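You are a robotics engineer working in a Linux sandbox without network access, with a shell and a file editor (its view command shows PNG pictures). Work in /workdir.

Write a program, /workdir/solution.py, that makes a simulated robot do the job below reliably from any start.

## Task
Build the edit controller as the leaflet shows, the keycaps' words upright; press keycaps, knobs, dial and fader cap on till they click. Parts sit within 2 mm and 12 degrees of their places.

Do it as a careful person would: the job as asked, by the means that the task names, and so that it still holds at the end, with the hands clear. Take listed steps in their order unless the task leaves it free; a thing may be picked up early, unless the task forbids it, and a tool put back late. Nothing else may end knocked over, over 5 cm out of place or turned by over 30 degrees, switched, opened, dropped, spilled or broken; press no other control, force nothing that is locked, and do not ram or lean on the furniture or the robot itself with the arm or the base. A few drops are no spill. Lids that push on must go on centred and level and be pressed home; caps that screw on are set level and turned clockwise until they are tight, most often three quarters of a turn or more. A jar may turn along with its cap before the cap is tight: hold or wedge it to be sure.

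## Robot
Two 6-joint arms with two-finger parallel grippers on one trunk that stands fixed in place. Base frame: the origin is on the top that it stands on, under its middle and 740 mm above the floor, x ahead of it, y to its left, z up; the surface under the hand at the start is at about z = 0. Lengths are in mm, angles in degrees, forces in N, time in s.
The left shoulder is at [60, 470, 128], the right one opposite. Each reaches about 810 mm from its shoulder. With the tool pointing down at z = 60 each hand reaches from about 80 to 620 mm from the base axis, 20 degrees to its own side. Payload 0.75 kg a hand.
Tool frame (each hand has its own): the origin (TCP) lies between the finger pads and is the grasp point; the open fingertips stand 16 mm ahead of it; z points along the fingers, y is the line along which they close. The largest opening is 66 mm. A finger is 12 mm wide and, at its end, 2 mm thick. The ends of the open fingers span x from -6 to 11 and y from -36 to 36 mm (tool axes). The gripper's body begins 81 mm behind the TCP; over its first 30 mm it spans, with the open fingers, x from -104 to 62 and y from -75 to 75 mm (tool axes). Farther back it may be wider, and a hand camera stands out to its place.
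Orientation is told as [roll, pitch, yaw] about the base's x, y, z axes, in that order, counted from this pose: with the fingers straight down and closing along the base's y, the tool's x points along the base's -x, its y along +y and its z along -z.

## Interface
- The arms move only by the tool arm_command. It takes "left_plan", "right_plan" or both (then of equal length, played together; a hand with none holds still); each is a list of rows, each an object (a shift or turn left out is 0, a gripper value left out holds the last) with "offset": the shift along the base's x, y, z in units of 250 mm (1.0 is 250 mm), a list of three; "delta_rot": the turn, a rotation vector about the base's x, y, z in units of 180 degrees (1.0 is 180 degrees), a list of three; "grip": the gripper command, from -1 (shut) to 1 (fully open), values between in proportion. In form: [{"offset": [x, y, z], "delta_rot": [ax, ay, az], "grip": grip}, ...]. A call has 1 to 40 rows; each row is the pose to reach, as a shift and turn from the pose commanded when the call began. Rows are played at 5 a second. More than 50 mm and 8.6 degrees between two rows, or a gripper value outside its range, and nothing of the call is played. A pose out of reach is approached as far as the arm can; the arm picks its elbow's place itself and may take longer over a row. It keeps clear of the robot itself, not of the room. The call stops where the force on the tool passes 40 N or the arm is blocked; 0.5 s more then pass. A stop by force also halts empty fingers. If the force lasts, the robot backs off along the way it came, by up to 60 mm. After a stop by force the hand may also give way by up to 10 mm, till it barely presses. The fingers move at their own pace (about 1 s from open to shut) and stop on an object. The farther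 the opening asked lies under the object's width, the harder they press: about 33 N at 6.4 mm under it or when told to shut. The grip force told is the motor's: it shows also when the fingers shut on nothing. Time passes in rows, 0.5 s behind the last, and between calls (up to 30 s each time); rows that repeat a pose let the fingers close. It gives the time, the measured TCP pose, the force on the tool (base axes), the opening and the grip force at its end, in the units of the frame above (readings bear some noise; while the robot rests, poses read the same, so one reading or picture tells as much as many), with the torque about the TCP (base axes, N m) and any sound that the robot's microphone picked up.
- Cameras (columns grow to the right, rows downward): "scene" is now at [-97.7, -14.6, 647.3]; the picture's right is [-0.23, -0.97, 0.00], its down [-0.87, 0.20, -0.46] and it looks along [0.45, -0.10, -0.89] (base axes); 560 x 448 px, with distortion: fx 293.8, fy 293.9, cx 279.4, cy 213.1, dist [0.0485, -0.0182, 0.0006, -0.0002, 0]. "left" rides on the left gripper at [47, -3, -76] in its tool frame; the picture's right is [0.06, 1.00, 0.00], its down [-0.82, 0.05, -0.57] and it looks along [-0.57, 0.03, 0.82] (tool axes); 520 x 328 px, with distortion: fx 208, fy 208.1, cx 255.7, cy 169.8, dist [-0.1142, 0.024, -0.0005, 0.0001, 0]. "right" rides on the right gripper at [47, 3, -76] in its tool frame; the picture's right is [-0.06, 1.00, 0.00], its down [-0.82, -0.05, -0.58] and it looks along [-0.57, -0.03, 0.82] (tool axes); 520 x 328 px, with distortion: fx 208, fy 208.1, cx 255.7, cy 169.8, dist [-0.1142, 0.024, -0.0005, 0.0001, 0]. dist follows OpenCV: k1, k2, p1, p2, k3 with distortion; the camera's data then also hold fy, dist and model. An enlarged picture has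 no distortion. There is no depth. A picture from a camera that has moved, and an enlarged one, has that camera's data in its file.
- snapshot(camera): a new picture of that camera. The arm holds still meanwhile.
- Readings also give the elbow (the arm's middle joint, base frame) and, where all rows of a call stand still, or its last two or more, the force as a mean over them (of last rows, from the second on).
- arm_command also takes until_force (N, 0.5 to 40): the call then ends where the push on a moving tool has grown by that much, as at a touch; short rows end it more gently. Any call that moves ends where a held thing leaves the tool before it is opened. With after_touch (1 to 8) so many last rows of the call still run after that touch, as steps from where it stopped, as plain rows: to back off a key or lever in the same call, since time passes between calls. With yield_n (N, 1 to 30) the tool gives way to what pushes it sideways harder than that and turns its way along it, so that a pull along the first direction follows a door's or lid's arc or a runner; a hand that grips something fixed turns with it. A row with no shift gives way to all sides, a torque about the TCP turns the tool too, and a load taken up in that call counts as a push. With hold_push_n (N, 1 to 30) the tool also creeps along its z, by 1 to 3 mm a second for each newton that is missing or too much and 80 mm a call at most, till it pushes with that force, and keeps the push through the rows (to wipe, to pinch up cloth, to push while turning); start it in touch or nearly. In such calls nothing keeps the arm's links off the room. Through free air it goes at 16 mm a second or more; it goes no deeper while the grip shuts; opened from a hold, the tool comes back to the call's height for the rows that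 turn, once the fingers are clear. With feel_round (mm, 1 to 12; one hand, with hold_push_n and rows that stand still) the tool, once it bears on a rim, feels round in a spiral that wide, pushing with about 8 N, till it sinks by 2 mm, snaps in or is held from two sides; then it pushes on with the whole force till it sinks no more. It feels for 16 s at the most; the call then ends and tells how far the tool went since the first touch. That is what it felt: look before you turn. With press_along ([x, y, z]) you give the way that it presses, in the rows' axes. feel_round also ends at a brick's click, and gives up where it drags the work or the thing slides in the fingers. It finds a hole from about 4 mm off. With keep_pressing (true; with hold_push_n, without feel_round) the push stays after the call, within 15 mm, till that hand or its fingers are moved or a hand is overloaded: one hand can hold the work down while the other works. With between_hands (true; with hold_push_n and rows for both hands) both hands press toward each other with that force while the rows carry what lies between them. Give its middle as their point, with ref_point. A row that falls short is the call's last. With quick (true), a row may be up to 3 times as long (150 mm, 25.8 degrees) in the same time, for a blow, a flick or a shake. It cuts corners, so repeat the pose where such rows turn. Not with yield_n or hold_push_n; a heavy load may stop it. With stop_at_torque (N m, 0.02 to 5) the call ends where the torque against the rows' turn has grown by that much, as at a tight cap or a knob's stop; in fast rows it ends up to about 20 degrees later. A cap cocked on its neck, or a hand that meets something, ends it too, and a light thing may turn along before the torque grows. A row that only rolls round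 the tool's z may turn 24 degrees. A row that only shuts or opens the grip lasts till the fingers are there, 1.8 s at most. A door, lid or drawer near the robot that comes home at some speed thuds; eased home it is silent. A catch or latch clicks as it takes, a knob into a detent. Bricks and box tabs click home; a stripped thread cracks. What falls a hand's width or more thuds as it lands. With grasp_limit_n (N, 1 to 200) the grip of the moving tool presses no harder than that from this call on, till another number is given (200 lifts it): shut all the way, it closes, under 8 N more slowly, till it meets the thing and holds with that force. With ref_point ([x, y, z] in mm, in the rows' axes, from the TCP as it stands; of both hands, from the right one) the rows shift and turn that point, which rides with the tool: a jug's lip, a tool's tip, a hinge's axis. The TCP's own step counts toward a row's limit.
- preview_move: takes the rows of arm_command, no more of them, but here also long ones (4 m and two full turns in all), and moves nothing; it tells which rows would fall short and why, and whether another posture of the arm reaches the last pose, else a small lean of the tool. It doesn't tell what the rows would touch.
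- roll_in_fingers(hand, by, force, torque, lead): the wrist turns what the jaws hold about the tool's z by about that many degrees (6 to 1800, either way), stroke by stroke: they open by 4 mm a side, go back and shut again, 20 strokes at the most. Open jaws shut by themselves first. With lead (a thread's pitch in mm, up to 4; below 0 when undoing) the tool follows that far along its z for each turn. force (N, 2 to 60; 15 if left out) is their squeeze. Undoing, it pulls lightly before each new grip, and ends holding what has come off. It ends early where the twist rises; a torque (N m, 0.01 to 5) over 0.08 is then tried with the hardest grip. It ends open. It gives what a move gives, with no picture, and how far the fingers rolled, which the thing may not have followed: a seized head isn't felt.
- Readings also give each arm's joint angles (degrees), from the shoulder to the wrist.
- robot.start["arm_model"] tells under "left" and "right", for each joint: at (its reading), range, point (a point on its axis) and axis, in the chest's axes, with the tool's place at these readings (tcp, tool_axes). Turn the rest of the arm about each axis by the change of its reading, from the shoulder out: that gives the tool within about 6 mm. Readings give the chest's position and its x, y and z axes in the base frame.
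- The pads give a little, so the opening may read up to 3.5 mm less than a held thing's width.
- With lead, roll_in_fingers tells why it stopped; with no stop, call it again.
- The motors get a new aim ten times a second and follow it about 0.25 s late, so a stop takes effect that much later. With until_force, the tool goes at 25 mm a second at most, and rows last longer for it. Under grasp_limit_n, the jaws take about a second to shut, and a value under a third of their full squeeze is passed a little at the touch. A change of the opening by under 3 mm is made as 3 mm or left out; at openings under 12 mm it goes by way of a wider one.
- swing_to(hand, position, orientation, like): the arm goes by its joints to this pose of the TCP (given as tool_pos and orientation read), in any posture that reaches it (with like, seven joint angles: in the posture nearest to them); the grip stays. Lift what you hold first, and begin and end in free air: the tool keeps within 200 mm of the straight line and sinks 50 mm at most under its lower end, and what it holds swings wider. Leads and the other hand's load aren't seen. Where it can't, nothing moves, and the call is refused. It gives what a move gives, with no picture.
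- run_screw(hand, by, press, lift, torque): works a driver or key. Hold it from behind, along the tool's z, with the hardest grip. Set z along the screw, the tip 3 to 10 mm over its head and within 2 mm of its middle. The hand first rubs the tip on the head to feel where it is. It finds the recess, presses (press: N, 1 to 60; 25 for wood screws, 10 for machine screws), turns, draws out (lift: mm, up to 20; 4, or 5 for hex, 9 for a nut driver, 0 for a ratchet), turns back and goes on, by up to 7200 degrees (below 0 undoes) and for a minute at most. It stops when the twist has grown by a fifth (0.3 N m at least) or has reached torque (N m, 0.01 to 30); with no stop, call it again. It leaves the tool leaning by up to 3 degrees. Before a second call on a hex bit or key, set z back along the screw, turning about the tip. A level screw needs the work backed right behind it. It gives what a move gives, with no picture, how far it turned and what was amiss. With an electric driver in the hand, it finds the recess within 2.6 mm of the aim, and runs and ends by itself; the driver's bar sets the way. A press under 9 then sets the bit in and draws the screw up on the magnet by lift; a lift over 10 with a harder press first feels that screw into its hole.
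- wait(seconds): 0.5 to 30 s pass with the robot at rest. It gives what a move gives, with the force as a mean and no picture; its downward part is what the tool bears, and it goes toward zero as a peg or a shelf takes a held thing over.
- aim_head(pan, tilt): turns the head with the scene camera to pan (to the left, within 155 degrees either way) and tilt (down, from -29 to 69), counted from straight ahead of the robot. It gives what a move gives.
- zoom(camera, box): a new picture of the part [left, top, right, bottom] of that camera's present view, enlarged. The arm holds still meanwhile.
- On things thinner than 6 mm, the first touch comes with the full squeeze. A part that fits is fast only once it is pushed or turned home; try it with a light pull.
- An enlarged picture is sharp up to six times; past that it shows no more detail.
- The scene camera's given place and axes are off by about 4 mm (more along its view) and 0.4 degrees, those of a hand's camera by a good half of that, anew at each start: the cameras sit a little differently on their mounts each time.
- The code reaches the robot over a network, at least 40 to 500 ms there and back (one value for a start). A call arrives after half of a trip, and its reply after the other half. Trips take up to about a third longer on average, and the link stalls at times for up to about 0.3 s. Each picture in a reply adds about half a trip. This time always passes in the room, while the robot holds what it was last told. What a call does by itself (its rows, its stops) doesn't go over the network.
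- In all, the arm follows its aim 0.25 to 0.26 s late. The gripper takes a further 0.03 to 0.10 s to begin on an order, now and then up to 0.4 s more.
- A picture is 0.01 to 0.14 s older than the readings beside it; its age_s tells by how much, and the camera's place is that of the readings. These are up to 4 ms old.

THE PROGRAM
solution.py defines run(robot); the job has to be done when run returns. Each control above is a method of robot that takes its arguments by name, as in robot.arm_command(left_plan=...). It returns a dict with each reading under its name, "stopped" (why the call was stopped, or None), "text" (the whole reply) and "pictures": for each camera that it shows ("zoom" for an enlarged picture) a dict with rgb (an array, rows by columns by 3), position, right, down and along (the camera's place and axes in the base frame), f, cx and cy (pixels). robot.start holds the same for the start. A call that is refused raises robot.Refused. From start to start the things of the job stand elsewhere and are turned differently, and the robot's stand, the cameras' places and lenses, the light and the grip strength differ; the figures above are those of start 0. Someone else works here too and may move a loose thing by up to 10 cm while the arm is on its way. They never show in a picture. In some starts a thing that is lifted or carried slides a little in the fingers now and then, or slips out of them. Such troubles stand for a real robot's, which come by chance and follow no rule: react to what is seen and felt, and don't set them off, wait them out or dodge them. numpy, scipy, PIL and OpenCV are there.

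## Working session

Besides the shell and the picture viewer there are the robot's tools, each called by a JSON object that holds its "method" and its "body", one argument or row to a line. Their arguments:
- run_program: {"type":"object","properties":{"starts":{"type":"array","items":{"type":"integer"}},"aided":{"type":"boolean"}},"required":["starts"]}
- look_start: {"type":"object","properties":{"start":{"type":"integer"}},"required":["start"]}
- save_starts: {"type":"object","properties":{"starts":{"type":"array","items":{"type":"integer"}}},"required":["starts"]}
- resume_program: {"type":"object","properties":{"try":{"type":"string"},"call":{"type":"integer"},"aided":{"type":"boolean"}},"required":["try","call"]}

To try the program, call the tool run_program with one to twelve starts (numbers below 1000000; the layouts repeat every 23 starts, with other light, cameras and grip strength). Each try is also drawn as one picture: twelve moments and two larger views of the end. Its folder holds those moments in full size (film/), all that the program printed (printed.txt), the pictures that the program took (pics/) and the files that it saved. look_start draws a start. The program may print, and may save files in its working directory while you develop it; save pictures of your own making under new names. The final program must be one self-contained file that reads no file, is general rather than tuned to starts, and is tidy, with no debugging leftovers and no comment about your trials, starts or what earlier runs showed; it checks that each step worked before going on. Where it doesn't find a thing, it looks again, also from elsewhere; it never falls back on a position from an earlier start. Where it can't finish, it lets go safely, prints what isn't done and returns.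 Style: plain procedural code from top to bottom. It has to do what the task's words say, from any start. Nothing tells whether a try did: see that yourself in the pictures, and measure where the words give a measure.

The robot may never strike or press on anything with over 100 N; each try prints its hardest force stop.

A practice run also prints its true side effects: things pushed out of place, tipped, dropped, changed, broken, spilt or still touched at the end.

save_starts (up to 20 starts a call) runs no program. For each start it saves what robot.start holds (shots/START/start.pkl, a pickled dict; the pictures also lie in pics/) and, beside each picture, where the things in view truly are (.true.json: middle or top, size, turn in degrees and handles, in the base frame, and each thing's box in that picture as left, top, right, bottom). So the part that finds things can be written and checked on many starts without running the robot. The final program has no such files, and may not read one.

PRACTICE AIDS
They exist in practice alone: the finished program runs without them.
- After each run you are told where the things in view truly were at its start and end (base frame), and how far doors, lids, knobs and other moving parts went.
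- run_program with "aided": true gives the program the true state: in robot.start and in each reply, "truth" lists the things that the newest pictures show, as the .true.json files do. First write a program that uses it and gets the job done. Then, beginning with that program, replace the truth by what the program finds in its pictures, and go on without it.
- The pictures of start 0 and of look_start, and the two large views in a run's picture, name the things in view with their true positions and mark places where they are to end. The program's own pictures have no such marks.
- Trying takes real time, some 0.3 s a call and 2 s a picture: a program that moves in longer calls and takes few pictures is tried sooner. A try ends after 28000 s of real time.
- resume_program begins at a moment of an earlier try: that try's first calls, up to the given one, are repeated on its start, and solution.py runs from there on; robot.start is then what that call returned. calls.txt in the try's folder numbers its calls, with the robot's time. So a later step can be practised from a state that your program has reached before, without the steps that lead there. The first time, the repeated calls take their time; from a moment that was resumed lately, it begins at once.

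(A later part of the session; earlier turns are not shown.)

```bash
cd /workdir && cat src/d_arm.py src/e_calibrate.py src/f_survey.py src/g_parts.py
```

```text
# ---------------------------------------------------------------- the arms
# Joints: waist, shoulder, elbow, forearm roll, wrist pitch, tool roll.

SHOULDERS = dict(left=np.array([60.0, 470.0, 128.1]), right=np.array([60.0, -470.0, 128.1]))
LOWEST, HIGHEST = np.array([-120, -95, 25, -150, 18, -168]), np.array([120, 66, 165, 150, 122, 168])
PARKED = np.array([0.0, -25, 110, 0, 95, 0])
DOWN = np.diag([-1.0, 1, -1])
SAG = np.array([0, 1.0, 0.5, 0, 0, 0])
PLAY = np.array([0.22, 0.6, 0.3, 0.2, 0.2, 0.35])
STIFFNESS = np.array([3, 4, 3, 1, 1.5, 1])
# What is unknown about an arm: its joints' zeros, its camera's mount, and its base in the scene camera's frame.
ARM_DOUBT = np.array([0.8, 0.8, 0.8, 2.5, 2, 2.5, 1.4, 1.4, 1.4, 0.3, 0.3, 0.3, 6, 6, 4, 0.25, 0.25, 0.4])


def chain(hand, joints):
    """The tool's pose, and a point on each joint's axis with that axis."""
    waist = rz(joints[0])
    upper = waist @ ry(joints[1])
    elbow = SHOULDERS[hand] + upper @ (59.55, 0, 300)
    lower = upper @ ry(joints[2] - 90)
    wrist = elbow + 300 * lower[:, 0]
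    bent = lower @ rx(joints[3]) @ ry(joints[4])
    axes = bent @ rx(joints[5]) @ ry(90)
    return (frame(axes, wrist + 199.7 * axes[:, 2]), np.array([SHOULDERS[hand]] * 2 + [elbow] + [wrist] * 3),
            np.array([UP, waist[:, 1], waist[:, 1], lower[:, 0], bent[:, 1], bent[:, 0]]))


def solve(hand, pose):
    """The joint angles for a tool pose; beyond the arm's reach they are those of the stretched arm."""
    wrist = pose[:3, 3] - 199.7 * pose[:3, 2] - SHOULDERS[hand]
    span, upper, kink = norm(wrist), np.hypot(59.55, 300), np.arctan2(59.55, 300)
    waist = np.arctan2(wrist[1], wrist[0])
    shoulder = np.arctan2(norm(wrist[:2]), wrist[2]) - kink - np.arccos(np.clip((upper ** 2 + span ** 2 - 9e4) / (2 * upper * span), -1, 1))
    elbow = np.pi + kink - np.arccos(np.clip((upper ** 2 + 9e4 - span ** 2) / (600 * upper), -1, 1))
    rest = (rz(np.degrees(waist)) @ ry(np.degrees(shoulder + elbow) - 90)).T @ pose[:3, :3] @ ry(-90)
    return np.degrees([waist, shoulder, elbow, np.arctan2(rest[1, 0], -rest[2, 0]), np.arccos(np.clip(rest[0, 0], -1, 1)),
                       np.arctan2(rest[0, 1], rest[0, 2])])


def new_arm(robot, hand):
    side = 1 if hand == "left" else -1
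    axes = Rotation.from_matrix(np.array([[0.06 * side, 1, 0], [-0.82, 0.05 * side, -0.572], [-0.572, 0.033 * side, 0.82]]).T).as_matrix()
    arm = SimpleNamespace(robot=robot, hand=hand, mount=frame(axes @ rx(-0.27), (47.2, -3 * side, -76.3)), errors=np.zeros(18),
                          white=np.ones(3), held=None, hold=None)
    take_readings(arm, robot.start)
    arm.aim = arm.joints - SAG
    return arm


def take_readings(arm, reply):
    roll, pitch, yaw = reply[arm.hand + "_orientation"]
    arm.joints = solve(arm.hand, frame(rz(yaw) @ ry(pitch) @ rx(roll) @ DOWN, reply[arm.hand + "_tool_pos"]))
    arm.gap = reply[arm.hand + "_finger_gap"]
    arm.force = np.array(reply[arm.hand + "_contact_force"])
    arm.reply = reply


def tool_pose(arm, joints=None, errors=None):
    errors = arm.errors if errors is None else errors
    return twist(errors[12:]) @ chain(arm.hand, (arm.joints if joints is None else joints) + errors[:6])[0]


def camera_pose(arm, joints=None, errors=None):
    errors = arm.errors if errors is None else errors
    return tool_pose(arm, joints, errors) @ arm.mount @ twist(errors[6:12])


def joints_for(arm, pose):
    return solve(arm.hand, inv(twist(arm.errors[12:])) @ pose) - arm.errors[:6]


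def in_reach(joints):
    return bool(((joints > LOWEST) & (joints < HIGHEST)).all())


def swing(arm, joints):
    """Goes by the joints, through free air."""
    pose = chain(arm.hand, joints)[0]
    orientation = Rotation.from_matrix(pose[:3, :3] @ DOWN).as_euler("xyz", degrees=True)
    take_readings(arm, arm.robot.swing_to(hand=arm.hand, position=pose[:3, 3].tolist(), orientation=orientation.tolist()))
    arm.aim = np.array(joints, float)


def command(arm, aims, gap=None, **options):
    """Plays joint aims as rows. Tells whether they ran to their end."""
    for first in range(0, len(aims), 16):
        start, rows = chain(arm.hand, arm.aim)[0], []
        for aim in aims[first:first + 16]:
            pose = chain(arm.hand, aim)[0]
            rows.append(dict(offset=((pose[:3, 3] - start[:3, 3]) / 250).tolist(), delta_rot=(turn_vector(pose @ inv(start)) / 180).tolist()))
            if gap is not None:
                rows[-1]["grip"] = float(np.clip(gap / 33 - 1, -1, 1))
        take_readings(arm, arm.robot.arm_command(**{arm.hand + "_plan": rows}, **options))
        if arm.reply["stopped"] or "hold_push_n" in options:
            arm.aim = arm.joints - SAG
            return not arm.reply["stopped"]
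        arm.aim = np.array(aim)
    return True


def leg(arm, start, end, stride):
    """Joint aims from start to end that take the tool along a straight line."""
    ends = [chain(arm.hand, joints)[0][:3, 3] for joints in (start, end)]
    count = int(norm(ends[1] - ends[0]) / stride) + 1
    while True:
        shares = np.arange(count + 1) / count
        poses = [frame(chain(arm.hand, start + (end - start) * share)[0][:3, :3], ends[0] + (ends[1] - ends[0]) * share) for share in shares]
        largest = max(norm(turn_vector(inv(a) @ b)) for a, b in zip(poses, poses[1:]))
        if largest < 8.3:
            return [solve(arm.hand, pose) for pose in poses[1:]]
        count = max(count + 1, int(count * largest / 8.3))


def go(arm, poses, stride=40.0, gap=None, **options):
    """Moves the tool through these poses."""
    aims, before = [arm.aim], arm.joints
    for pose in poses:
        joints = joints_for(arm, pose)
        aims += leg(arm, aims[-1], joints - SAG + PLAY * np.clip((joints - before) / 0.4, -1, 1), stride)
        before = joints
    return command(arm, aims[1:], gap, **options)


def settle(arm, pose, point=(0, 0, 13), within=(0.7, 0.7, 2), tries=5):
    """Corrects the joints one by one until a point of the tool is where it belongs; within is in the room's axes."""
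    for _ in range(tries):
        miss = apply(pose, point) - apply(tool_pose(arm), point)
        if norm(miss / within) < 1:
            return True
        tool, places, axes = chain(arm.hand, arm.joints + arm.errors[:6])
        rates = np.vstack([np.radians(np.cross(axes, apply(tool, point) - places)).T / np.array(within)[:, None], axes.T / 2, np.diag([1, 3, 1, 1, 1, 0.5])])
        wanted = np.r_[miss / within, turn_vector(pose @ inv(tool_pose(arm))) / 2, np.zeros(6)]
        step = np.linalg.lstsq(rates, wanted, rcond=None)[0]
        pull = np.sign(step) * (arm.aim + SAG - arm.joints)
        lead = np.where(np.abs(step) > 0.08, np.maximum(pull, 0.7 * PLAY) * np.sign(step), 0)
        lead[1] = lead[1] if abs(step[1]) > 0.2 else 0
        command(arm, leg(arm, arm.aim, arm.joints + step - SAG + lead, 40))
    return norm((apply(pose, point) - apply(tool_pose(arm), point)) / within) < 1


def push(arm, forces):
    """Joint aims that press with these forces at the fingertips, from where the arm stands."""
    tool, places, axes = chain(arm.hand, arm.joints + arm.errors[:6])
    levers = np.cross(axes, apply(tool, (4, 0, 16)) - places) / 1000
    return [arm.joints - SAG + levers @ force / STIFFNESS for force in forces]


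def fingers(gap):
    """The fingers as a shape that hides things, in the tool's frame."""
    wedge = [(-1, 0, 16), (9.2, 0, 16), (-1, 1.5, 16), (9.2, 1.5, 16), (-22, 4, -42), (22, 4, -42), (-22, 24, -42), (22, 24, -42)]
    root = [(x, y, z) for x, z in ((-22, -42), (22, -41), (28, -46), (32, -70), (-32, -70)) for y in (4, 45)]
    return [piece(None, (np.array(points) + (0, gap / 2, 0)) * (1, side, 1)) for points in (wedge, root) for side in (1, -1)]


def look(arm, point=None, times=1.5):
    """An enlarged view from the hand's camera, around a point in the room or else of the middle."""
    given = arm.robot.start["pictures"][arm.hand]
    size = np.array(given["rgb"].shape[1::-1])
    camera = camera_pose(arm)
    middle = size / 2
    if point is not None:
        middle = project(dict(camera=camera, f=given["f"], centre=np.array([given["cx"], given["cy"]])), point)
    half = size / times / 2
    middle = np.clip(middle, half, size - half)
    picture = arm.robot.zoom(camera=arm.hand, box=np.r_[middle - half, middle + half].round().astype(int).tolist())["pictures"]["zoom"]
    view = as_view(picture, camera, arm.white)
    view["blockers"] = [(fingers(arm.gap), tool_pose(arm))]
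    return view


# ---------------------------------------------------------------- calibrating an arm on the case

def fit_errors(arm, sightings, case):
    """The arm's errors that explain best where its camera saw the case."""
    def misses(scaled):
        errors = scaled[:18] * ARM_DOUBT
        back = inv(case @ twist(scaled[18:] * (0.3, 0.3, 0.7, 0.3, 0.2, 0.1)))
        parts = [weights @ untwist(back @ camera_pose(arm, joints, errors) @ seen) for joints, seen, weights in sightings]
        return np.concatenate(parts + [scaled])

    result = least_squares(misses, np.r_[arm.errors / ARM_DOUBT, np.zeros(6)], max_nfev=6)
    return result.x[:18] * ARM_DOUBT, np.abs(result.fun[:-24]).reshape(-1, 6).max(1)


def viewpoint(arm, target, yaw, lean, distance):
    """A tool pose from which the hand's camera sees the target just above the fingers, or None."""
    outward = unit((target - SHOULDERS[arm.hand]) * (1, 1, 0))
    axes = rz(np.degrees(np.arctan2(outward[1], outward[0]))) @ ry(lean[0]) @ rx(lean[1]) @ rz(yaw) @ DOWN
    for nearer in range(0, 90, 15):
        pose = frame(axes, target - outward * nearer - axes @ (arm.mount[:3, 3] + distance * unit((-0.2, 0, 1))))
        joints = joints_for(arm, pose)
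        if in_reach(joints) and joints[2] > 40:
            return pose
    return None


def calibrate(arm, case):
    """Looks at the case from several sides. Tells whether all the views agree on the arm's errors."""
    sightings = []
    for yaw, lean, distance in ((0, (-10, 0), 250), (-50, (-25, 15), 220), (-110, (-5, 0), 210), (-60, (8, -18), 230), (10, (-25, -20), 200),
                                (60, (5, 15), 220), (115, (-15, 0), 230), (50, (0, 0), 200)):
        pose = viewpoint(arm, case[:3, 3], yaw, lean, distance)
        if pose is None:
            continue
        go(arm, [pose], gap=66)
        view = look(arm, case[:3, 3], 1.2)
        rough = len(sightings) < 2
        found, score, spread = max((fit(view, CASE, case @ frame(rz(angle)), [10, 10, 10, 3, 3, 3], view["blockers"], 30 if rough else 14,
                                        (8, 5, 3, 2, 1.5, 1, 0.7, 0.7), 3) for angle in ((-4, 0, 4) if rough else (0,))), key=lambda r: r[1])
        print(arm.hand, round(score, 2), untwist(inv(case) @ found).round(1), end=" ")
        if score > 0.65:
            weights = inv(np.linalg.cholesky(9 * spread + np.diag([0.4, 0.4, 0.4, 0.15, 0.15, 0.15]) ** 2))
            sightings.append((arm.joints, inv(view["camera"]) @ found, weights))
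            arm.errors, misses = fit_errors(arm, sightings, case)
            print(misses.round(1), end="")
            spots = project(view, apply(found, [(x, y, 0) for x in range(-110, 111, 20) for y in (-55, 0, 50)]))
            colour = np.median(sample(view["rgb"], spots[None, inside(view, spots)])[0], axis=0) * arm.white
            arm.white = 0.5 * arm.white + 0.5 * colour / colour.mean()
        print()
    print(arm.errors.round(1), arm.white.round(2))
    return len(sightings) >= 5 and misses.max() < 5


# ---------------------------------------------------------------- the view from the head

def wide_picture(robot):
    """One sharp picture of the work area, put together from enlarged tiles."""
    whole = robot.snapshot(camera="scene")["pictures"]["scene"]
    corners = project(as_view(whole), [(x, y, 0) for x in (50, 450) for y in (-440, 370)])
    low, high = corners.min(0).clip(0), np.minimum(corners.max(0), whole["rgb"].shape[1::-1])
    size = (high[0] - low[0]) / 3.85 * np.array([1, 0.8])
    rows = int(np.ceil((high[1] - low[1]) / size[1] / 0.96))
    tiles = [robot.zoom(camera="scene", box=np.r_[x, y, x + size[0], y + size[1]].round().astype(int).tolist())["pictures"]["zoom"]
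             for y in np.linspace(low[1], high[1] - size[1], rows) for x in np.linspace(low[0], high[0] - size[0], 4)]
    return stitched(tiles)


def stitched(tiles):
    f = np.mean([tile["f"] for tile in tiles])
    origins = np.array([(-tile["cx"] / tile["f"] * f, -tile["cy"] / tile["f"] * f) for tile in tiles])
    low = origins.min(0)
    size = tuple((origins.max(0) - low + tiles[0]["rgb"].shape[1::-1]).astype(int).tolist())
    total, weight = 0, 1e-6
    for tile, origin in zip(tiles, origins):
        scale = f / tile["f"]
        warp = np.c_[np.eye(2) * scale, origin - low + (scale - 1) / 2]
        share = cv2.warpAffine(np.pad(np.ones(np.array(tile["rgb"].shape[:2]) - 4, np.float32), 2), warp, size)[..., None]
        total = total + share * cv2.warpAffine(np.float32(tile["rgb"]), warp, size, flags=cv2.INTER_CUBIC)
        weight = weight + share
    return dict(tiles[0], rgb=(total / weight).clip(0, 255), f=f, cx=-low[0], cy=-low[1])


def from_above(view, z, step):
    """The picture as a map of the level at height z, and the place of each of its pixels."""
    places = np.stack(np.meshgrid(np.arange(-30, 560, step), np.arange(-560, 490, step), [z], indexing="ij"), -1)[:, :, 0].astype(float)
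    return sample(cv2.GaussianBlur(view["rgb"], (0, 0), step * 0.7), project(view, places)), places


def best_matches(image, places, draw, size, yaws, count):
    """The level poses at which a drawing matches the map best. draw gives its brightness at (x, y)."""
    steps = (np.arange(size) - size // 2) * (places[1, 0, 0] - places[0, 0, 0])
    grid = np.stack(np.meshgrid(steps, steps, [0], indexing="ij"), -1)[:, :, 0]
    image, found = cv2.copyMakeBorder(np.float32(image), *[size // 2] * 4, cv2.BORDER_REPLICATE), []
    for yaw in yaws:
        local = grid @ rz(yaw)
        drawing = cv2.GaussianBlur(np.float32(draw(local[..., 0], local[..., 1])), (0, 0), 0.8)
        match = cv2.matchTemplate(image, drawing, cv2.TM_CCORR)
        row, column = np.unravel_index(match.argmax(), match.shape)
        found.append((match.max(), frame(rz(yaw), places[row, column])))
    return [pose for _, pose in sorted(found, key=lambda one: -one[0])[:count]]


def rim(x, y, width, depth, band):
    """Plus one just inside an oblong's border and minus one just outside."""
    beyond = np.maximum(np.abs(x) - width / 2, np.abs(y) - depth / 2)
    drawing = -np.clip(beyond / 3, -1, 1) * (np.abs(beyond) < band)
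    return drawing - drawing.sum() / np.abs(drawing).sum() * np.abs(drawing)


def find_board(view, case):
    """The board's pose and how well it fits."""
    rgb, places = from_above(view, BOARD_HEIGHT, 4)
    green = ((2 * rgb[..., 1] - rgb[..., 0] - rgb[..., 2]) / (rgb.sum(-1) + 30)).clip(0, 0.12)
    guess, = best_matches(-green, places, lambda x, y: rim(x, y, *BOARD_SIZE, 24), 201, np.arange(-30, 31, 1.0), 1)
    blockers, results = [(CASE[:1], case)], []
    for x, z in itertools.product((-4, 0, 4, 8), (-8, 0, 8)):
        start = moved(guess, (x, 0, 0) + z * unit(view["camera"][:3, 3] - guess[:3, 3]))
        level = fit(view, BOARD, start, [8, 8, 8, 0.002, 0.002, 1], blockers, 0, (10, 6, 4, 3), 14)[0]
        results.append(fit(view, BOARD, level, [8, 8, 8, 0.3, 0.3, 1], blockers, 0, (3, 2, 1.5, 1, 1), 14)[:2])
    return max(results, key=lambda r: r[1])


def case_drawing(x, y):
    holes = sum((np.abs(x - u) < 8) & (np.abs(y - v) < 8) for u, v in SOCKETS) + (np.hypot(x - HUB[0], y - HUB[1]) < 19)
    top = (np.abs(x) < 125) & (np.abs(y) < 63)
    return rim(x, y, 260, 136, 12) - 0.6 * (holes - top * holes.sum() / top.sum())


def find_case(view, mounted, last=None):
    """The case's pose and how well it fits. mounted are the shapes on it, with their poses in its frame."""
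    def refine(guess, search):
        blockers = [(shape, guess @ pose) for shape, pose in mounted]
        return fit(view, CASE, guess, [8, 8, 3, 3, 3, 2], blockers, search, (8, 5, 3, 2, 1.5, 1, 0.7, 0.7))[:2]

    results = [] if last is None else [refine(last, 8)]
    if not results or results[0][1] < 0.75:
        rgb, places = from_above(view, BOARD_HEIGHT + CASE_HEIGHT, 3)
        guesses = best_matches(np.log(rgb.min(-1) + 40), places, case_drawing, 111, np.arange(0, 360, 3.0), 4)
        results += [refine(guess @ frame(rz(flip)), 8) for guess in guesses for flip in (0, 180)]
    return max(results, key=lambda r: r[1])


def case_colour(view, case):
    """The colour cast of a view, taken from the grey top of the case."""
    spots = project(view, apply(case, [(x, y, 0) for x in range(-110, 111, 20) for y in (-55, 0, 50)]))
    colour = np.median(sample(view["rgb"], spots[None, inside(view, spots)])[0], axis=0)
    return colour / colour.mean()


# ---------------------------------------------------------------- finding the parts

def supports(cell):
    """What a part can rest on, besides the table."""
    return [(BOARD[1:], cell.board), (CASE[:1], cell.case)]


def clearance(points, solids):
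    """How far each point is at least from the table and these solids; below zero inside them."""
    least = points[..., 2].copy()
    for shape, pose in solids:
        local = apply(inv(pose), points)
        for one in shape:
            if "planes" in one:
                least = np.minimum(least, (local @ one["planes"][:, :3].T + one["planes"][:, 3]).max(-1))
    return least


def skin(kind):
    """Points all over a part's surface."""
    corners = kind.points[::max(len(kind.points) // 24, 1)]
    return np.vstack([kind.points] + [(corners[:, None] * share + corners[None] * (1 - share)).reshape(-1, 3) for share in (0.25, 0.5)])


def come_to_rest(cell, view, kind, pose):
    """Slides a part along the line of sight until it rests on what lies under it."""
    sight = unit(apply(pose, kind.middle) - view["camera"][:3, 3])
    pose = moved(pose, sight * (90 - pose[2, 3]) / sight[2])
    points, solids = skin(kind), [(hull_box(shape), place) for shape, place in supports(cell)]
    for _ in range(14):
        gap = clearance(apply(pose, points), solids).min()
        pose = moved(pose, sight * gap * (1 if gap > 0 else 1.2))
        if abs(gap) < 0.1:
            break
    return pose


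def hull_box(shape):
    """The box around a shape, as a shape."""
    points = np.vstack([one["points"] for one in shape])
    return [piece(None, list(itertools.product(*zip(points.min(0), points.max(0)))))]


def leads(view, kind, scale):
    """Where a part of this kind may be: pixels, each with the point of the part that would show there. scale is in pixels a mm."""
    shrink = min(1.0, 1 / scale)
    rgb = cv2.resize(view["rgb"], None, fx=shrink, fy=shrink, interpolation=cv2.INTER_AREA)
    signs = [("brown", 3.5, 21), ("light", 5, 13)] if kind is SWITCHES else [(kind.colour, kind.size[:2].mean() / 3, kind.size[2] * 0.65)]
    found = []
    for colour, radius, height in signs:
        if colour in HUES:
            like = likeness(rgb, colour)
        else:
            like = np.log(rgb.min(-1) + 30) if colour == "light" else -np.log(rgb.max(-1) + 30)
        radius *= scale * shrink
        blob = cv2.GaussianBlur(like, (0, 0), radius) - cv2.GaussianBlur(like, (0, 0), 2 * radius)
        rows, columns = np.nonzero((blob == cv2.dilate(blob, np.ones((2 * int(radius) + 3,) * 2))) & (blob > 0.04))
        order = np.argsort(-blob[rows, columns])[:kind.count + (4 if colour in HUES else 14)]
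        found += [((np.array([columns[k], rows[k]]) + 0.5) / shrink - 0.5, height * UP) for k in order]
    return found


def attitudes(kind):
    """The ways a part can be turned, in groups: upright, lying or upside down, and leaning."""
    spins = np.arange(0, 360 / kind.sides, 15) if kind.sides else [0]
    yaws = np.arange(0, 360 if kind is SWITCHES else 180, 15)
    lying = [rz(yaw) @ rx(90) @ rz(spin) for yaw in yaws for spin in ((0, 90) if kind.sides == 2 else (0,))]
    upturned = [rz(spin) @ rx(180) for spin in spins] if kind in (FADER_CAP, JOG_DIAL) else []
    tilts = (22, 45, 68, 112, 135) if kind in (SWITCHES, FADER_CAP) else (22, 45, 68)
    leaning = [rz(yaw) @ rx(tilt) @ rz(spin - yaw) for tilt in tilts for yaw in np.arange(0, 360, 45 if tilt == 22 else 30) for spin in spins[::2]]
    return [rz(spin) for spin in spins], (lying if kind is not SHUTTLE_RING else []) + upturned, leaning


def locate(cell, view, kind, pixel, point, groups, blockers=()):
    """The best pose for a part of this kind, of which this point shows at this pixel, and how well it fits."""
    best = None, 0.0
    for group in groups:
        tries = []
        for axes in attitudes(kind)[group]:
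            pose = frame(axes, on_level(view, pixel, 30) - axes @ point)
            pose = come_to_rest(cell, view, kind, pose)
            scale = view["f"] / norm(pose[:3, 3] - view["camera"][:3, 3])
            places, normals, materials = outline(view, kind.shape, pose, blockers, 2.2 * scale)
            if len(places) >= 10:
                offset, strength = best_shift(view, project(view, apply(pose, places)), normals, materials, int((2.5 + kind.size.max() / 8) * scale), max(int(scale / 1.5), 1))
                tries.append((strength, moved(pose, view["camera"][:3, :2] @ offset / scale)))
        for _, pose in sorted(tries, key=lambda one: -one[0])[:2 + 2 * group]:
            found = refine(cell, view, kind, pose, group == 2, blockers)
            if found[1] - 0.04 * group > best[1]:
                best = found[0], found[1] - 0.04 * group
        if best[1] > 0.8:
            break
    return best


def refine(cell, view, kind, pose, leaning, blockers=()):
    """Fits a resting part more closely; unless it leans, it only slides and turns on its support."""
    scale = view["f"] / norm(pose[:3, 3] - view["camera"][:3, 3])
    score = 0.0
    for widths in (np.array([1.2, 0.8, 0.6]) * scale, np.maximum(np.array([0.5, 0.35]) * scale, 0.8)):
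        pose = come_to_rest(cell, view, kind, pose)
        spread = np.diag(np.square([3, 3, 2, 8, 8, 8] if leaning else [3, 3, 0.3, 0.2, 0.2, 8]))
        pose, score, _ = fit(view, kind.shape, pose, about_middle(pose, kind, spread), blockers, 0, widths, 1.3 * scale)
    return pose, score


def about_middle(pose, kind, spread):
    """Turns a covariance in the room's axes, about a part's middle, into one for twists of its pose."""
    change = np.kron(np.eye(2), pose[:3, :3].T)
    change[:3, 3:] = np.radians(np.cross(np.eye(3), kind.middle)) @ pose[:3, :3].T
    return change @ spread @ change.T


def find_parts(cell, view):
    """The loose parts in the view from the head."""
    eye = view["camera"][:3, 3]
    scale = view["f"] / norm(cell.board[:3, 3] - eye)
    placed = [(kind, cell.case @ seat) for kind, seat in cell.mounted]
    wanted = {kind.name: kind.count - sum(other is kind for other, _ in placed) for kind in KINDS}
    open_leads = [(kind, pixel, point, (None, 0.0)) for kind in KINDS if wanted[kind.name] for pixel, point in leads(view, kind, scale)]
    parts = []
    for group, least in ((0, 0.78), (1, 0.7), (2, 0.55)):
        hulls = [piece(None, apply(pose, kind.points)) for kind, pose in placed]
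        tried = []
        for kind, pixel, point, best in open_leads:
            place = on_level(view, pixel[None], 0)
            behind = apply(inv(cell.board), place[0])[0] > BOARD_SIZE[0] / 2 + 35
            if wanted[kind.name] and not covered(place, eye, hulls)[0] and not (behind and group):
                pose, score = locate(cell, view, kind, pixel, point, (group,), [(CASE[:1], cell.case)])
                tried.append((kind, pixel, point, max(best, (pose, score - 0.1 * behind), key=lambda r: r[1])))
        open_leads = sorted(tried, key=lambda lead: -lead[3][1])
        for kind, _, _, (pose, score) in open_leads:
            if score > least and wanted[kind.name] and all(norm(apply(pose, kind.middle) - apply(there, other.middle))
                                                           > 0.4 * (kind.size.min() + other.size.min()) + 2 for other, there in placed):
                parts.append(SimpleNamespace(kind=kind, pose=pose, score=score, known=False))
                placed.append((kind, pose))
                wanted[kind.name] -= 1
    return parts
```

```bash
cd /workdir && cat build.py dev.py bundle.py t_bundle.py t_board.py t_parts.py exp1.py exp3.py mont.py show_truth.py
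```

```text
import glob,sys
s=''.join(open(f).read() for f in sorted(glob.glob('/workdir/src/*.py')))
for f in sys.argv[1:]: s+='\n\n'+open(f).read()
s=s.rstrip()+'\n'
compile(s,'solution.py','exec'); open('/workdir/solution.py','w').write(s); print(s.count('\n'),'lines')
import glob,json,pickle,sys,time
import numpy as np
np.set_printoptions(precision=2,suppress=True,linewidth=170)
exec(compile(''.join(open(f).read() for f in sorted(glob.glob('/workdir/src/*.py'))),'all','exec'))
from vt import load,stitch
from mont import mont
def undist(p):
    if 'dist' not in p: return p
    K=np.array([[p['f'],0,p['cx']-.5],[0,p['fy'],p['cy']-.5],[0,0,1]]); k=1.3; h,w=p['rgb'].shape[:2]
    K2=np.array([[p['f']*k,0,w*k/2-.5],[0,p['f']*k,h*k/2-.5],[0,0,1]])
    m=cv2.initUndistortRectifyMap(K,p['dist'],None,K2,(int(w*k),int(h*k)),cv2.CV_32FC1)
    q={a:b for a,b in p.items() if a not in('dist','fy')}; q.update(rgb=cv2.remap(p['rgb'],*m,cv2.INTER_CUBIC),f=p['f']*k,cx=w*k/2,cy=h*k/2); return q
def overlay(view,items,scale=1,crop=None,blockers=(),spacing=4):
    im=np.clip(view['rgb'],0,255).astype(np.uint8)[...,::-1]
    px=[project(view,apply(T,outline(view,sh,T,blockers,spacing)[0])) for sh,T in items]
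    o=np.zeros(2,int)
    if crop:
        a=np.vstack(px); c=((a.min(0)+a.max(0))/2 if len(a) else project(view,items[0][1][:3,3])).astype(int); o=np.clip(c-crop//2,0,np.maximum(np.array(im.shape[1::-1])-crop,0)); im=im[o[1]:o[1]+crop,o[0]:o[0]+crop]
    im=cv2.resize(im,None,fx=scale,fy=scale,interpolation=cv2.INTER_CUBIC if scale>=1 else cv2.INTER_AREA)
    for p in px:
        for u in p: cv2.circle(im,tuple((((u-o+.5)*scale-.5)*16).round().astype(int).tolist()),14,(255,255,0),-1,cv2.LINE_AA,4)
    return im
def truth(s):
    seen={}
    for c in ('scene','left','right'):
        for t in json.load(open(f'/workdir/shots/{s%23}/pics/000_{c}.true.json'))['things']: seen[(t['name'],tuple(t['centre']))]=t
    return list(seen.values())
from dev import *
import inspect
_src=''.join(open(f).read() for f in sorted(glob.glob('/workdir/src/*.py')))
_o=_src[_src.index('def outline('):_src.index('def edge_strength')]
_o=_o.replace('def outline(','def outline_ix(').replace('    for one in shape:\n        if one["material"] is None','    ix=[np.zeros((0,3))];base=0\n    for one in shape:\n        base+=len(one["points"])\n        if one["material"] is None')
_o=_o.replace('        places.append(points[keep])','        places.append(points[keep]); b=base-len(one["points"]); ix.append(np.c_[b+order[k],b+following[k],share][keep])').replace('materials[keep]\n','materials[keep],np.vstack(ix)[keep]\n')
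exec(_o)
def allpts(sh): return np.vstack([o['points'] for o in sh])
def bundle(mk,d0,sd,obs,widths=(3,2,1.5,1,1,.8,.8),spacing=3,names=None):
    """obs: list of dict(view,pose,doubt,blockers)"""
    d0=np.array(d0,float); d=d0.copy(); sd=np.array(sd,float)+1e-4
    for o in obs: o['guess']=o['pose'].copy()
    for w in widths:
        sh=mk(d); P0=allpts(sh); dP=np.array([(allpts(mk(d+.01*e))-P0)/.01 for e in np.eye(len(d))])
        H=np.diag(1/sd**2); g=(d0-d)/sd**2; keep=[]
        for o in obs:
            v=o['view']; pl,no,ma,ix=outline_ix(v,sh,o['pose'],o.get('blockers',()),spacing)
            if len(pl)<10: keep.append(None); o['score']=0; continue
            px=project(v,apply(o['pose'],pl)); st,ex=edge_profiles(v,px,no,ma,int(2.5*w+2))
            vo=st**2*np.exp(-.5*(ex/w)**2); k=np.arange(len(vo)),vo.argmax(1); wt=vo[k]/(vo.sum(1)+.08)/(.3+.5*w*w)*o.get('w',1)
            o['score']=float((ramp(st,.1,.45)*np.exp(-.5*(ex/max(w,1))**2)).max(1).mean())
            M=pixel_motion(v,o['pose'],pl,no); a,b,s=ix[:,0].astype(int),ix[:,1].astype(int),ix[:,2:]
            D=((dP[:,a]*(1-s)+dP[:,b]*s)*M[:,:3]).sum(-1).T
            tr=inv(np.diag(np.square(o['doubt'])) if np.ndim(o['doubt'])==1 else o['doubt'])
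            A=tr+M.T@(M*wt[:,None]); B=M.T@(D*wt[:,None]); ga=M.T@(wt*ex[k])-tr@untwist(inv(o['guess'])@o['pose'])
            H+=D.T@(D*wt[:,None])-B.T@np.linalg.solve(A,B); g+=D.T@(wt*ex[k])-B.T@np.linalg.solve(A,ga); keep.append((A,B,ga))
        st=np.linalg.solve(H,g); d+=st
        for o,k in zip(obs,keep):
            if k: o['pose']=o['pose']@twist(np.linalg.solve(k[0],k[2]-k[1]@st))
    e=np.sqrt(np.diag(inv(H)))
    print(' '.join(f"{n}={x:.2f}({y:.2f})" for n,x,y in zip(names.split() if names else range(len(d)),d,e)),'| scores',np.round(np.percentile([o['score'] for o in obs],[0,25,50,75,100]),2),len(obs))
    return d
def scene_views():
    S=pickle.load(open('data/scene.pkl','rb'))
    for s in S:
        cam,L,C,white=S[s]
        yield s,as_view(stitched([load(f) for f in sorted(glob.glob(f'data/s{s}/*_zoom.png'))]),cam,white),L,C
from bundle import *
P=pickle.load(open('data/parts.pkl','rb')); V=list(scene_views())
def scene_obs(kinds):
    return [dict(view=v,pose=p,doubt=about_middle(p,KINDS[k],np.diag(np.square([3,3,.3,.2,.2,8])))) for s,v,L,C in V for k,p in P[s] if KINDS[k] in kinds and (p[2,2]>.99 or abs(p[2,2])<.05)]
def close(n,T,sh,white=(1.07,1,.93),free=(15,15,15,1.5,1.5,6)):
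    v=as_view(load(f'data/close0/{n}_zoom'),white=white); best=None
    for dz in (-8,-4,0,4,8):
      for yaw in (-10,0,10):
        G=moved(T,v['camera'][:3,2]*dz); c=apply(G,[0,0,10]); G=shift(*c)@frame(rz(yaw))@shift(*-c)@G
        r=fit(v,sh,G,[15,15,15,4,4,6],search=28,widths=(12,8,5,3,2,1.5,1),spacing=6)
        if best is None or r[1]>best[1]: best=r
    return dict(view=v,pose=best[0],doubt=[9,9,9,2,2,9],w=.5)
U=lambda x,y,yaw:frame(rz(yaw),(x,y,15))
def Ly(c,R,h): return frame(R,np.array(c)-R@[0,0,h])
ims=[]
def show(mk,d,obs,n=2):
    for o in obs[-n:]: ims.append(overlay(o['view'],[(mk(d),o['pose'])],1.1,320,o.get('blockers',()),spacing=6))
def sw(d): return [square_piece('dark',(d[0]-2*d[1],0),(d[0],d[2]),(d[0],8)),square_piece('light',(18,8),(18,d[3])),square_piece('light',(18,d[3]),(d[4],d[5])),square_piece('brown',(d[6],d[5]),(d[6],d[7])),square_piece('brown',(d[8],d[7]),(d[8],d[9])),square_piece('brown',(d[8],d[9]),(d[10],d[11]))]
d=[16.2,1.4,2,15.2,15.8,17,8.6,19.7,6,23.8,3.8,25.7]
obs=scene_obs([SWITCHES])+[close(n,T,sw(d)) for n,T in (('049',Ly([150,149,9],rz(236)@ry(90),13)),('053',Ly([150,149,9],rz(236)@ry(90),13)),('062',U(250,218,-79)),('071',U(278,152,41)))]
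from t_arm import mount
for n in ('030','065','078','096'):
    v=as_view(load(f'data/hand1/{n}_zoom'),mount('left'),(1.05,1,.94)); b=[(fingers(16.8),np.eye(4))]
    r=max((fit(v,sw(d),frame(DOWN@ry(a),(4,0,z)),[3,3,3,1,2,1],b,8,(5,3,2,1.5,1),6) for z in (22,24,26,28,30) for a in (-3,0,3)),key=lambda r:r[1])
    obs.append(dict(view=v,pose=r[0],doubt=[9,9,9,2,2,2],blockers=b))
d=bundle(sw,d,[1]*12,obs,names='base cw ch z1 top z2 collar z3 stem z4 tip z5'); show(sw,d,obs,8)
for o in obs[-4:]: print(o['score'],o['pose'][:3,3],turn_vector(DOWN@o['pose'][:3,:3]))
def dl(d): return [round_piece('any',(d[0],0),(d[0],20-d[1]),(d[2],20)),mark('any',circle(d[2],20)),mark('dark',circle(d[3],20)),mark('light',circle(d[4],20))]
d=[36,1.4,33.2,24.8,22.8]; obs=[]
for s,v,L,C in V:
    t=[t for t in truth(s) if t['name']=='jog dial'][0]; T=L@inv(shift(*((240,0,15) if s==7 else (290,-50,15))))@U(*t['centre'][:2],0)
    T=fit(v,dl(d),T,[3,3,.3,.2,.2,1],search=3)[0]; obs.append(dict(view=v,pose=T,doubt=[3,3,.5,.2,.2,1]))
obs.append(close('030',U(342,-340,0),dl(d))); d=bundle(dl,d,[1]*5,obs,names='d ch top out in'); show(dl,d,obs)
def kn(d): return [round_piece('gold',(d[0],0),(d[0],d[3]-d[1]),(d[2],d[3])),mark('any',circle(d[2],d[3]))]
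d=[20.5,.8,19,17]; obs=scene_obs([KNOBS])+[close(n,U(333,194,0),kn(d)) for n in('065','070')]; d=bundle(kn,d,[1]*4,obs,names='d ch top h'); show(kn,d,obs)
def rg(d): return [round_piece('dark',(d[0],0),(d[0],d[3]-d[1]),(d[2],d[3])),mark('any',circle(d[4],d[3]))]
d=[57,1,55,12,40]; obs=scene_obs([SHUTTLE_RING])+[close('029',U(350,-250,0),rg(d))]; d=bundle(rg,d,[1]*5,obs,names='d ch top h in'); show(rg,d,obs,1)
def fd(d): return [rounded_block('purple',*d[:4]),mark('light',oblong(d[4],d[5],d[2]))]
d=[24,14,16,2.3,20.5,1.5]; obs=scene_obs([FADER_CAP])+[close(n,U(307,239,3),fd(d)) for n in('063','069')]; d=bundle(fd,d,[1]*6,obs,names='w d h r l t'); show(fd,d,obs)
for k in KEYS:
    kc=lambda d:[rounded_block(k.colour,d[0],d[0],d[1],d[2])]
    bundle(kc,[24,14,2.6],[1]*3,scene_obs([k]),names='w h r')
mont(ims,5)
from dev import *
out={}
for s in (0,3,7,8,10,14,15,16,18,21):
    p=stitched([load(f) for f in sorted(glob.glob(f'data/s{s}/*_zoom.png'))]); v=as_view(p); t=[t for t in truth(s) if t['name']=='controller case'][0]
    t0=time.time(); C,sc=find_case(v,[]); B,sb=find_board(v,C); t1=time.time()
    L=frame(rz(turn_vector(B)[2]),(*B[:2,3],15)); v['camera']=L@inv(B)@v['camera']
    C,sc=find_case(v,[]); t2=time.time()
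    print(s,round(sb,2),untwist(B),'case',round(sc,2),(inv(L)@C)[:3,3]+[290,-50,15],C[:2,2]*57.3,round(np.degrees(np.arctan2(*(inv(L)@C)[1::-1,0])),1),'truth',t['centre'],t['yaw'],t['tilt'],case_colour(v,C),round(t1-t0,1),round(t2-t1,1))
    out[s]=(v['camera'],L,C,case_colour(v,C))
pickle.dump(out,open('data/scene.pkl','wb'))
from dev import *
S=pickle.load(open('data/scene.pkl','rb')); ims=[]; out={}
for s in map(int,sys.argv[1:]) if sys.argv[1:] else S:
    cam,L,C,white=S[s]
    v=as_view(stitched([load(f) for f in sorted(glob.glob(f'data/s{s}/*_zoom.png'))]),cam,white)
    cell=SimpleNamespace(board=L,case=C,mounted=[]); t0=time.time()
    parts=find_parts(cell,v); out[s]=[(KINDS.index(p.kind),p.pose) for p in parts]
    print(s,len(parts),round(time.time()-t0),'s',' '.join(f"{p.kind.name[:4]}:{p.score:.2f}"+(f"/{angle_between(p.pose[:3,2],UP):.0f}" if p.pose[2,2]<.99 else '') for p in sorted(parts,key=lambda p:KINDS.index(p.kind))))
    for p in parts:
        if p.pose[2,2]<.99 or p.score<.75: ims.append(overlay(v,[(p.kind.shape,p.pose)],1.8,100,spacing=5))
pickle.dump(out,open('data/parts.pkl','wb')); mont(ims,10)
import pickle,time
np.set_printoptions(precision=2,suppress=True,linewidth=170)
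def say(arm,tag,ref=None):
    r=arm.reply; extra=[l for l in r['text'].split('\n') if not l.startswith(('left','right','chest','head','time'))]
    rel=untwist(inv(ref)@tool_pose(arm)@arm.hold) if ref is not None else ''
    print(tag,r['time'],rel,'F',arm.force,'gap',arm.gap,r[arm.hand+'_grip_force'],extra or '')
def grasp_pose(arm,P,tips,sides,want):
    best=None
    for k in range(sides):
        T=P@frame(rz(360/sides*k))@frame(DOWN,(4,0,tips+16))
        q=joints_for(arm,T)
        c=abs(q[5]-want)
        if in_reach(q) and(best is None or c<best[0]): best=(c,T)
    return best[1]
def pick(arm,shape,P,width,tips,sides,want):
    T=grasp_pose(arm,P,tips,sides,want)
    go(arm,[moved(tool_pose(arm),(0,0,max(0,125-tool_pose(arm)[2,3]))),moved(T,(0,0,85)),moved(T,(0,0,35))],gap=width+16)
    v=look(arm,apply(P,(0,0,10)),2.5)
    Q,sc,_=fit(v,shape,P,[5,5,1.5,.5,.5,5],v['blockers'],8,(6,4,2.5,1.5,1,.7))
    print('seen',round(sc,2),untwist(inv(P)@Q))
    T=Q@inv(P)@T
    go(arm,[moved(T,(0,0,12)),T],12); settle(arm,T,within=(1.2,1.2,2.5),tries=3)
    arm.hold=inv(tool_pose(arm))@Q
    print('grasp err',untwist(inv(T)@tool_pose(arm)))
    command(arm,[arm.aim]*2,gap=0); say(arm,'shut')
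    go(arm,[moved(T,(0,0,20)),moved(T,(0,0,75))],25)
    return Q
def measure(arm,shape,case,target):
    v=look(arm,apply(tool_pose(arm)@arm.hold,(0,0,10)),3.5)
    G=tool_pose(arm)@arm.hold
    H,sc,cov=fit(v,shape,G,[2,2,2,3,3,3],v['blockers'],3,(8,5,3,2,1.5,1,1))
    hold=inv(tool_pose(arm))@H; print('in hand',round(sc,2),untwist(inv(arm.hold)@hold),'centre in tool',apply(hold,(0,0,10)),'sd',np.sqrt(np.diag(cov))); arm.hold=hold
    v=look(arm,None,1.3)
    C,sc,cov=fit(v,CASE,case,[1.5,1.5,1,.4,.4,.5],v['blockers']+[(shape,H)]+DONE,3,(4,2.5,1.5,1,.7,.7),3)
    print('case',round(sc,2),untwist(inv(case@target)@C@target),'sd',np.sqrt(np.diag(cov)))
    return C
DONE=[]
def insert(arm,shape,case,target,entry,mode,sides):
    opts=[target@frame(rz(360/sides*k)) for k in range(sides)]
    target=min(opts,key=lambda t:abs(joints_for(arm,case@t@inv(arm.hold))[5]-arm.joints[5]))
    T=case@target@inv(arm.hold)
    go(arm,[moved(T,(0,0,entry+40)),moved(T,(0,0,entry+12))])
    C=measure(arm,shape,case,target); goal=C@target; T=goal@inv(arm.hold); pt=arm.hold[:3,3]
    go(arm,[moved(T,(0,0,entry+3))],4); say(arm,'above',goal)
    ok=settle(arm,moved(T,(0,0,entry+3)),pt,(.6,.6,2.2),6); say(arm,f'settled {ok}',goal)
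    if mode==0:
        for f in (4,4,4,8,12,16,20,25,30):
            command(arm,push(arm,[UP*-f/2,UP*-f])); say(arm,f'push {f}',goal)
    elif mode==1:
        command(arm,[arm.aim]*2,hold_push_n=20,feel_round=3); say(arm,'feel',goal)
    else:
        command(arm,[arm.aim]*10,hold_push_n=6); say(arm,'hold6',goal)
        command(arm,[arm.aim]*10,hold_push_n=25); say(arm,'hold25',goal)
    command(arm,push(arm,[UP*0])); say(arm,'relax',goal)
    measure(arm,shape,case,target); say(arm,'after',goal)
    command(arm,[arm.aim]*3,gap=arm.gap+9)
    go(arm,[moved(tool_pose(arm),(0,0,15)),moved(tool_pose(arm),(0,0,45))],12)
    v=look(arm,goal[:3,3],2)
    DONE.append((shape,goal))
    go(arm,[moved(tool_pose(arm),(0,0,40))])
def run(robot):
    t0=time.time()
    tr=robot.start['truth']
    c=[t for t in tr if t['name']=='controller case'][0]
    case=frame(rz(c['yaw']),np.array(c['centre'])+[0,0,4.2])
    L,R=new_arm(robot,'left'),new_arm(robot,'right')
    for a in(L,R): swing(a,PARKED)
    calibrate(L,case)
    sw=[t for t in tr if t['name']=='key switch' and t['tilt']<3 and t['centre'][1]>0]
    for k,t in enumerate(sw[:4]):
        print('--- switch',k)
        pick(L,SWITCH,frame(rz(t['yaw']),np.array(t['centre'])-[0,0,13]),18,11,4,0)
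        insert(L,SWITCH,case,shift(*SOCKETS[k],-8),8,k%3,4)
    swing(L,PARKED)
    print(time.time()-t0)
import pickle,time
np.set_printoptions(precision=1,suppress=True,linewidth=170)
def run(robot):
    t0=time.time()
    L,R=new_arm(robot,'left'),new_arm(robot,'right')
    swing(R,PARKED)
    res={}
    for xy,yaw in (((275,30),-40),((235,-45),-80)):
        T=frame(rz(yaw)@DOWN,(*xy,58))
        swing(L,solve('left',moved(T,(0,0,60)))-SAG); command(L,[L.aim]*2,gap=0)
        go(L,[moved(T,(0,0,15))]); go(L,[moved(T,(0,0,-10))],2)
        z=tool_pose(L)[2,3]; print('touch',z,L.force); T[2,3]=z
        go(L,[moved(T,(0,0,25))])
        def Q(b,dz): return solve('left',moved(T,(b[0],b[1],dz)))-SAG
        def F(f):
            tool,places,axes=chain('left',solve('left',T)); return np.cross(axes,apply(tool,(4,0,16))-places)/1000@(0,0,-f)/STIFFNESS
        side=np.array([1,0,0,1,0,1.5])
        pats=dict(
          mono=lambda b:[Q(b,22)-side*.8,Q(b,22)-side*.4,Q(b,20)-side*.15,Q(b,17)]+[Q(b,d) for d in (14,11,8,6,4,2,0)]+[Q(b,0)+F(f) for f in (2,4,6,8,9)],
          degs=lambda b:[Q(b,22)+side*a for a in (.7,-.55,.4,-.25,.12)]+[Q(b,d) for d in (17,12,8,5,2,0)]+[Q(b,0)+F(f) for f in (2,4,6,8,9)],
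          fast=lambda b:[Q(b,22)-side*.8,Q(b,22)-side*.3,Q(b,22),Q(b,22),Q(b,14),Q(b,7),Q(b,0),Q(b,0)+F(5),Q(b,0)+F(9)],
          low=lambda b:[Q(b,14)-side*.6,Q(b,14)-side*.3,Q(b,12)-side*.1]+[Q(b,d) for d in (9,6,4,3,2.5,2.2,2,2)]+[Q(b,2)+F(f) for f in (3,6,8,10,11)])
        for name,pat in pats.items():
            b=np.zeros(2); out=[]
            for k in range(6):
                command(L,pat(b))
                m=apply(tool_pose(L),(4,0,16))-apply(T,(4,0,16)); b-=m[:2]*(1 if k==0 else .6)
                r=unit((T[:3,3]-SHOULDERS['left'])*(1,1,0)); out.append((m@r,np.cross(r,m)[2],m[2],L.force[2]))
            out=np.array(out); print(name,'rad',out[:,0],'tan',out[:,1],'z',out[:,2].mean().round(1),out[:,2].max().round(1),'F',out[:,3].mean().round(1))
        go(L,[moved(T,(0,0,60))])
    print(time.time()-t0)
import sys,cv2,numpy as np
def mont(ims,cols,out='m.png',scale=1.0,labels=None):
    ims=[cv2.resize(i,None,fx=scale,fy=scale,interpolation=cv2.INTER_AREA if scale<1 else cv2.INTER_CUBIC) for i in ims]
    h=max(i.shape[0] for i in ims); w=max(i.shape[1] for i in ims)
    rows=(len(ims)+cols-1)//cols
    M=np.zeros((rows*h,cols*w,3),np.uint8)
    for k,i in enumerate(ims):
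        if i.ndim==2: i=np.dstack([i]*3)
        i=np.ascontiguousarray(i)
        if labels: cv2.putText(i,str(labels[k]),(2,12),0,0.42,(0,255,255),1)
        M[k//cols*h:k//cols*h+i.shape[0],k%cols*w:k%cols*w+i.shape[1]]=i
    cv2.imwrite(out,M)
if __name__=='__main__':
    cols=int(sys.argv[1]); sc=float(sys.argv[2]); fs=sys.argv[3:]
    mont([cv2.imread(f) for f in fs],cols,'m.png',sc,[f.split('/')[-1][:-4] for f in fs])
import json,sys,pickle
for s in map(int,sys.argv[1:]):
    seen={}
    for c in ('scene','left','right'):
        for t in json.load(open(f'shots/{s}/pics/000_{c}.true.json'))['things']:
            seen[(t['name'],tuple(t['centre']))]=t
    d=pickle.load(open(f'shots/{s}/start.pkl','rb'))
    print('== start',s,d['left_tool_pos'],d['right_tool_pos'],d['head pan, tilt'],d['pictures']['scene']['position'])
    for k in sorted(seen):
        t=seen[k]; print('  ',t['name'],[int(x) for x in t['centre']],[int(x) for x in t['size']],int(t['yaw']),t['tilt'],t['foot_top_z'],{a:b for a,b in t.items() if a not in('name','centre','size','yaw','tilt','foot_top_z','box')} or '')
```

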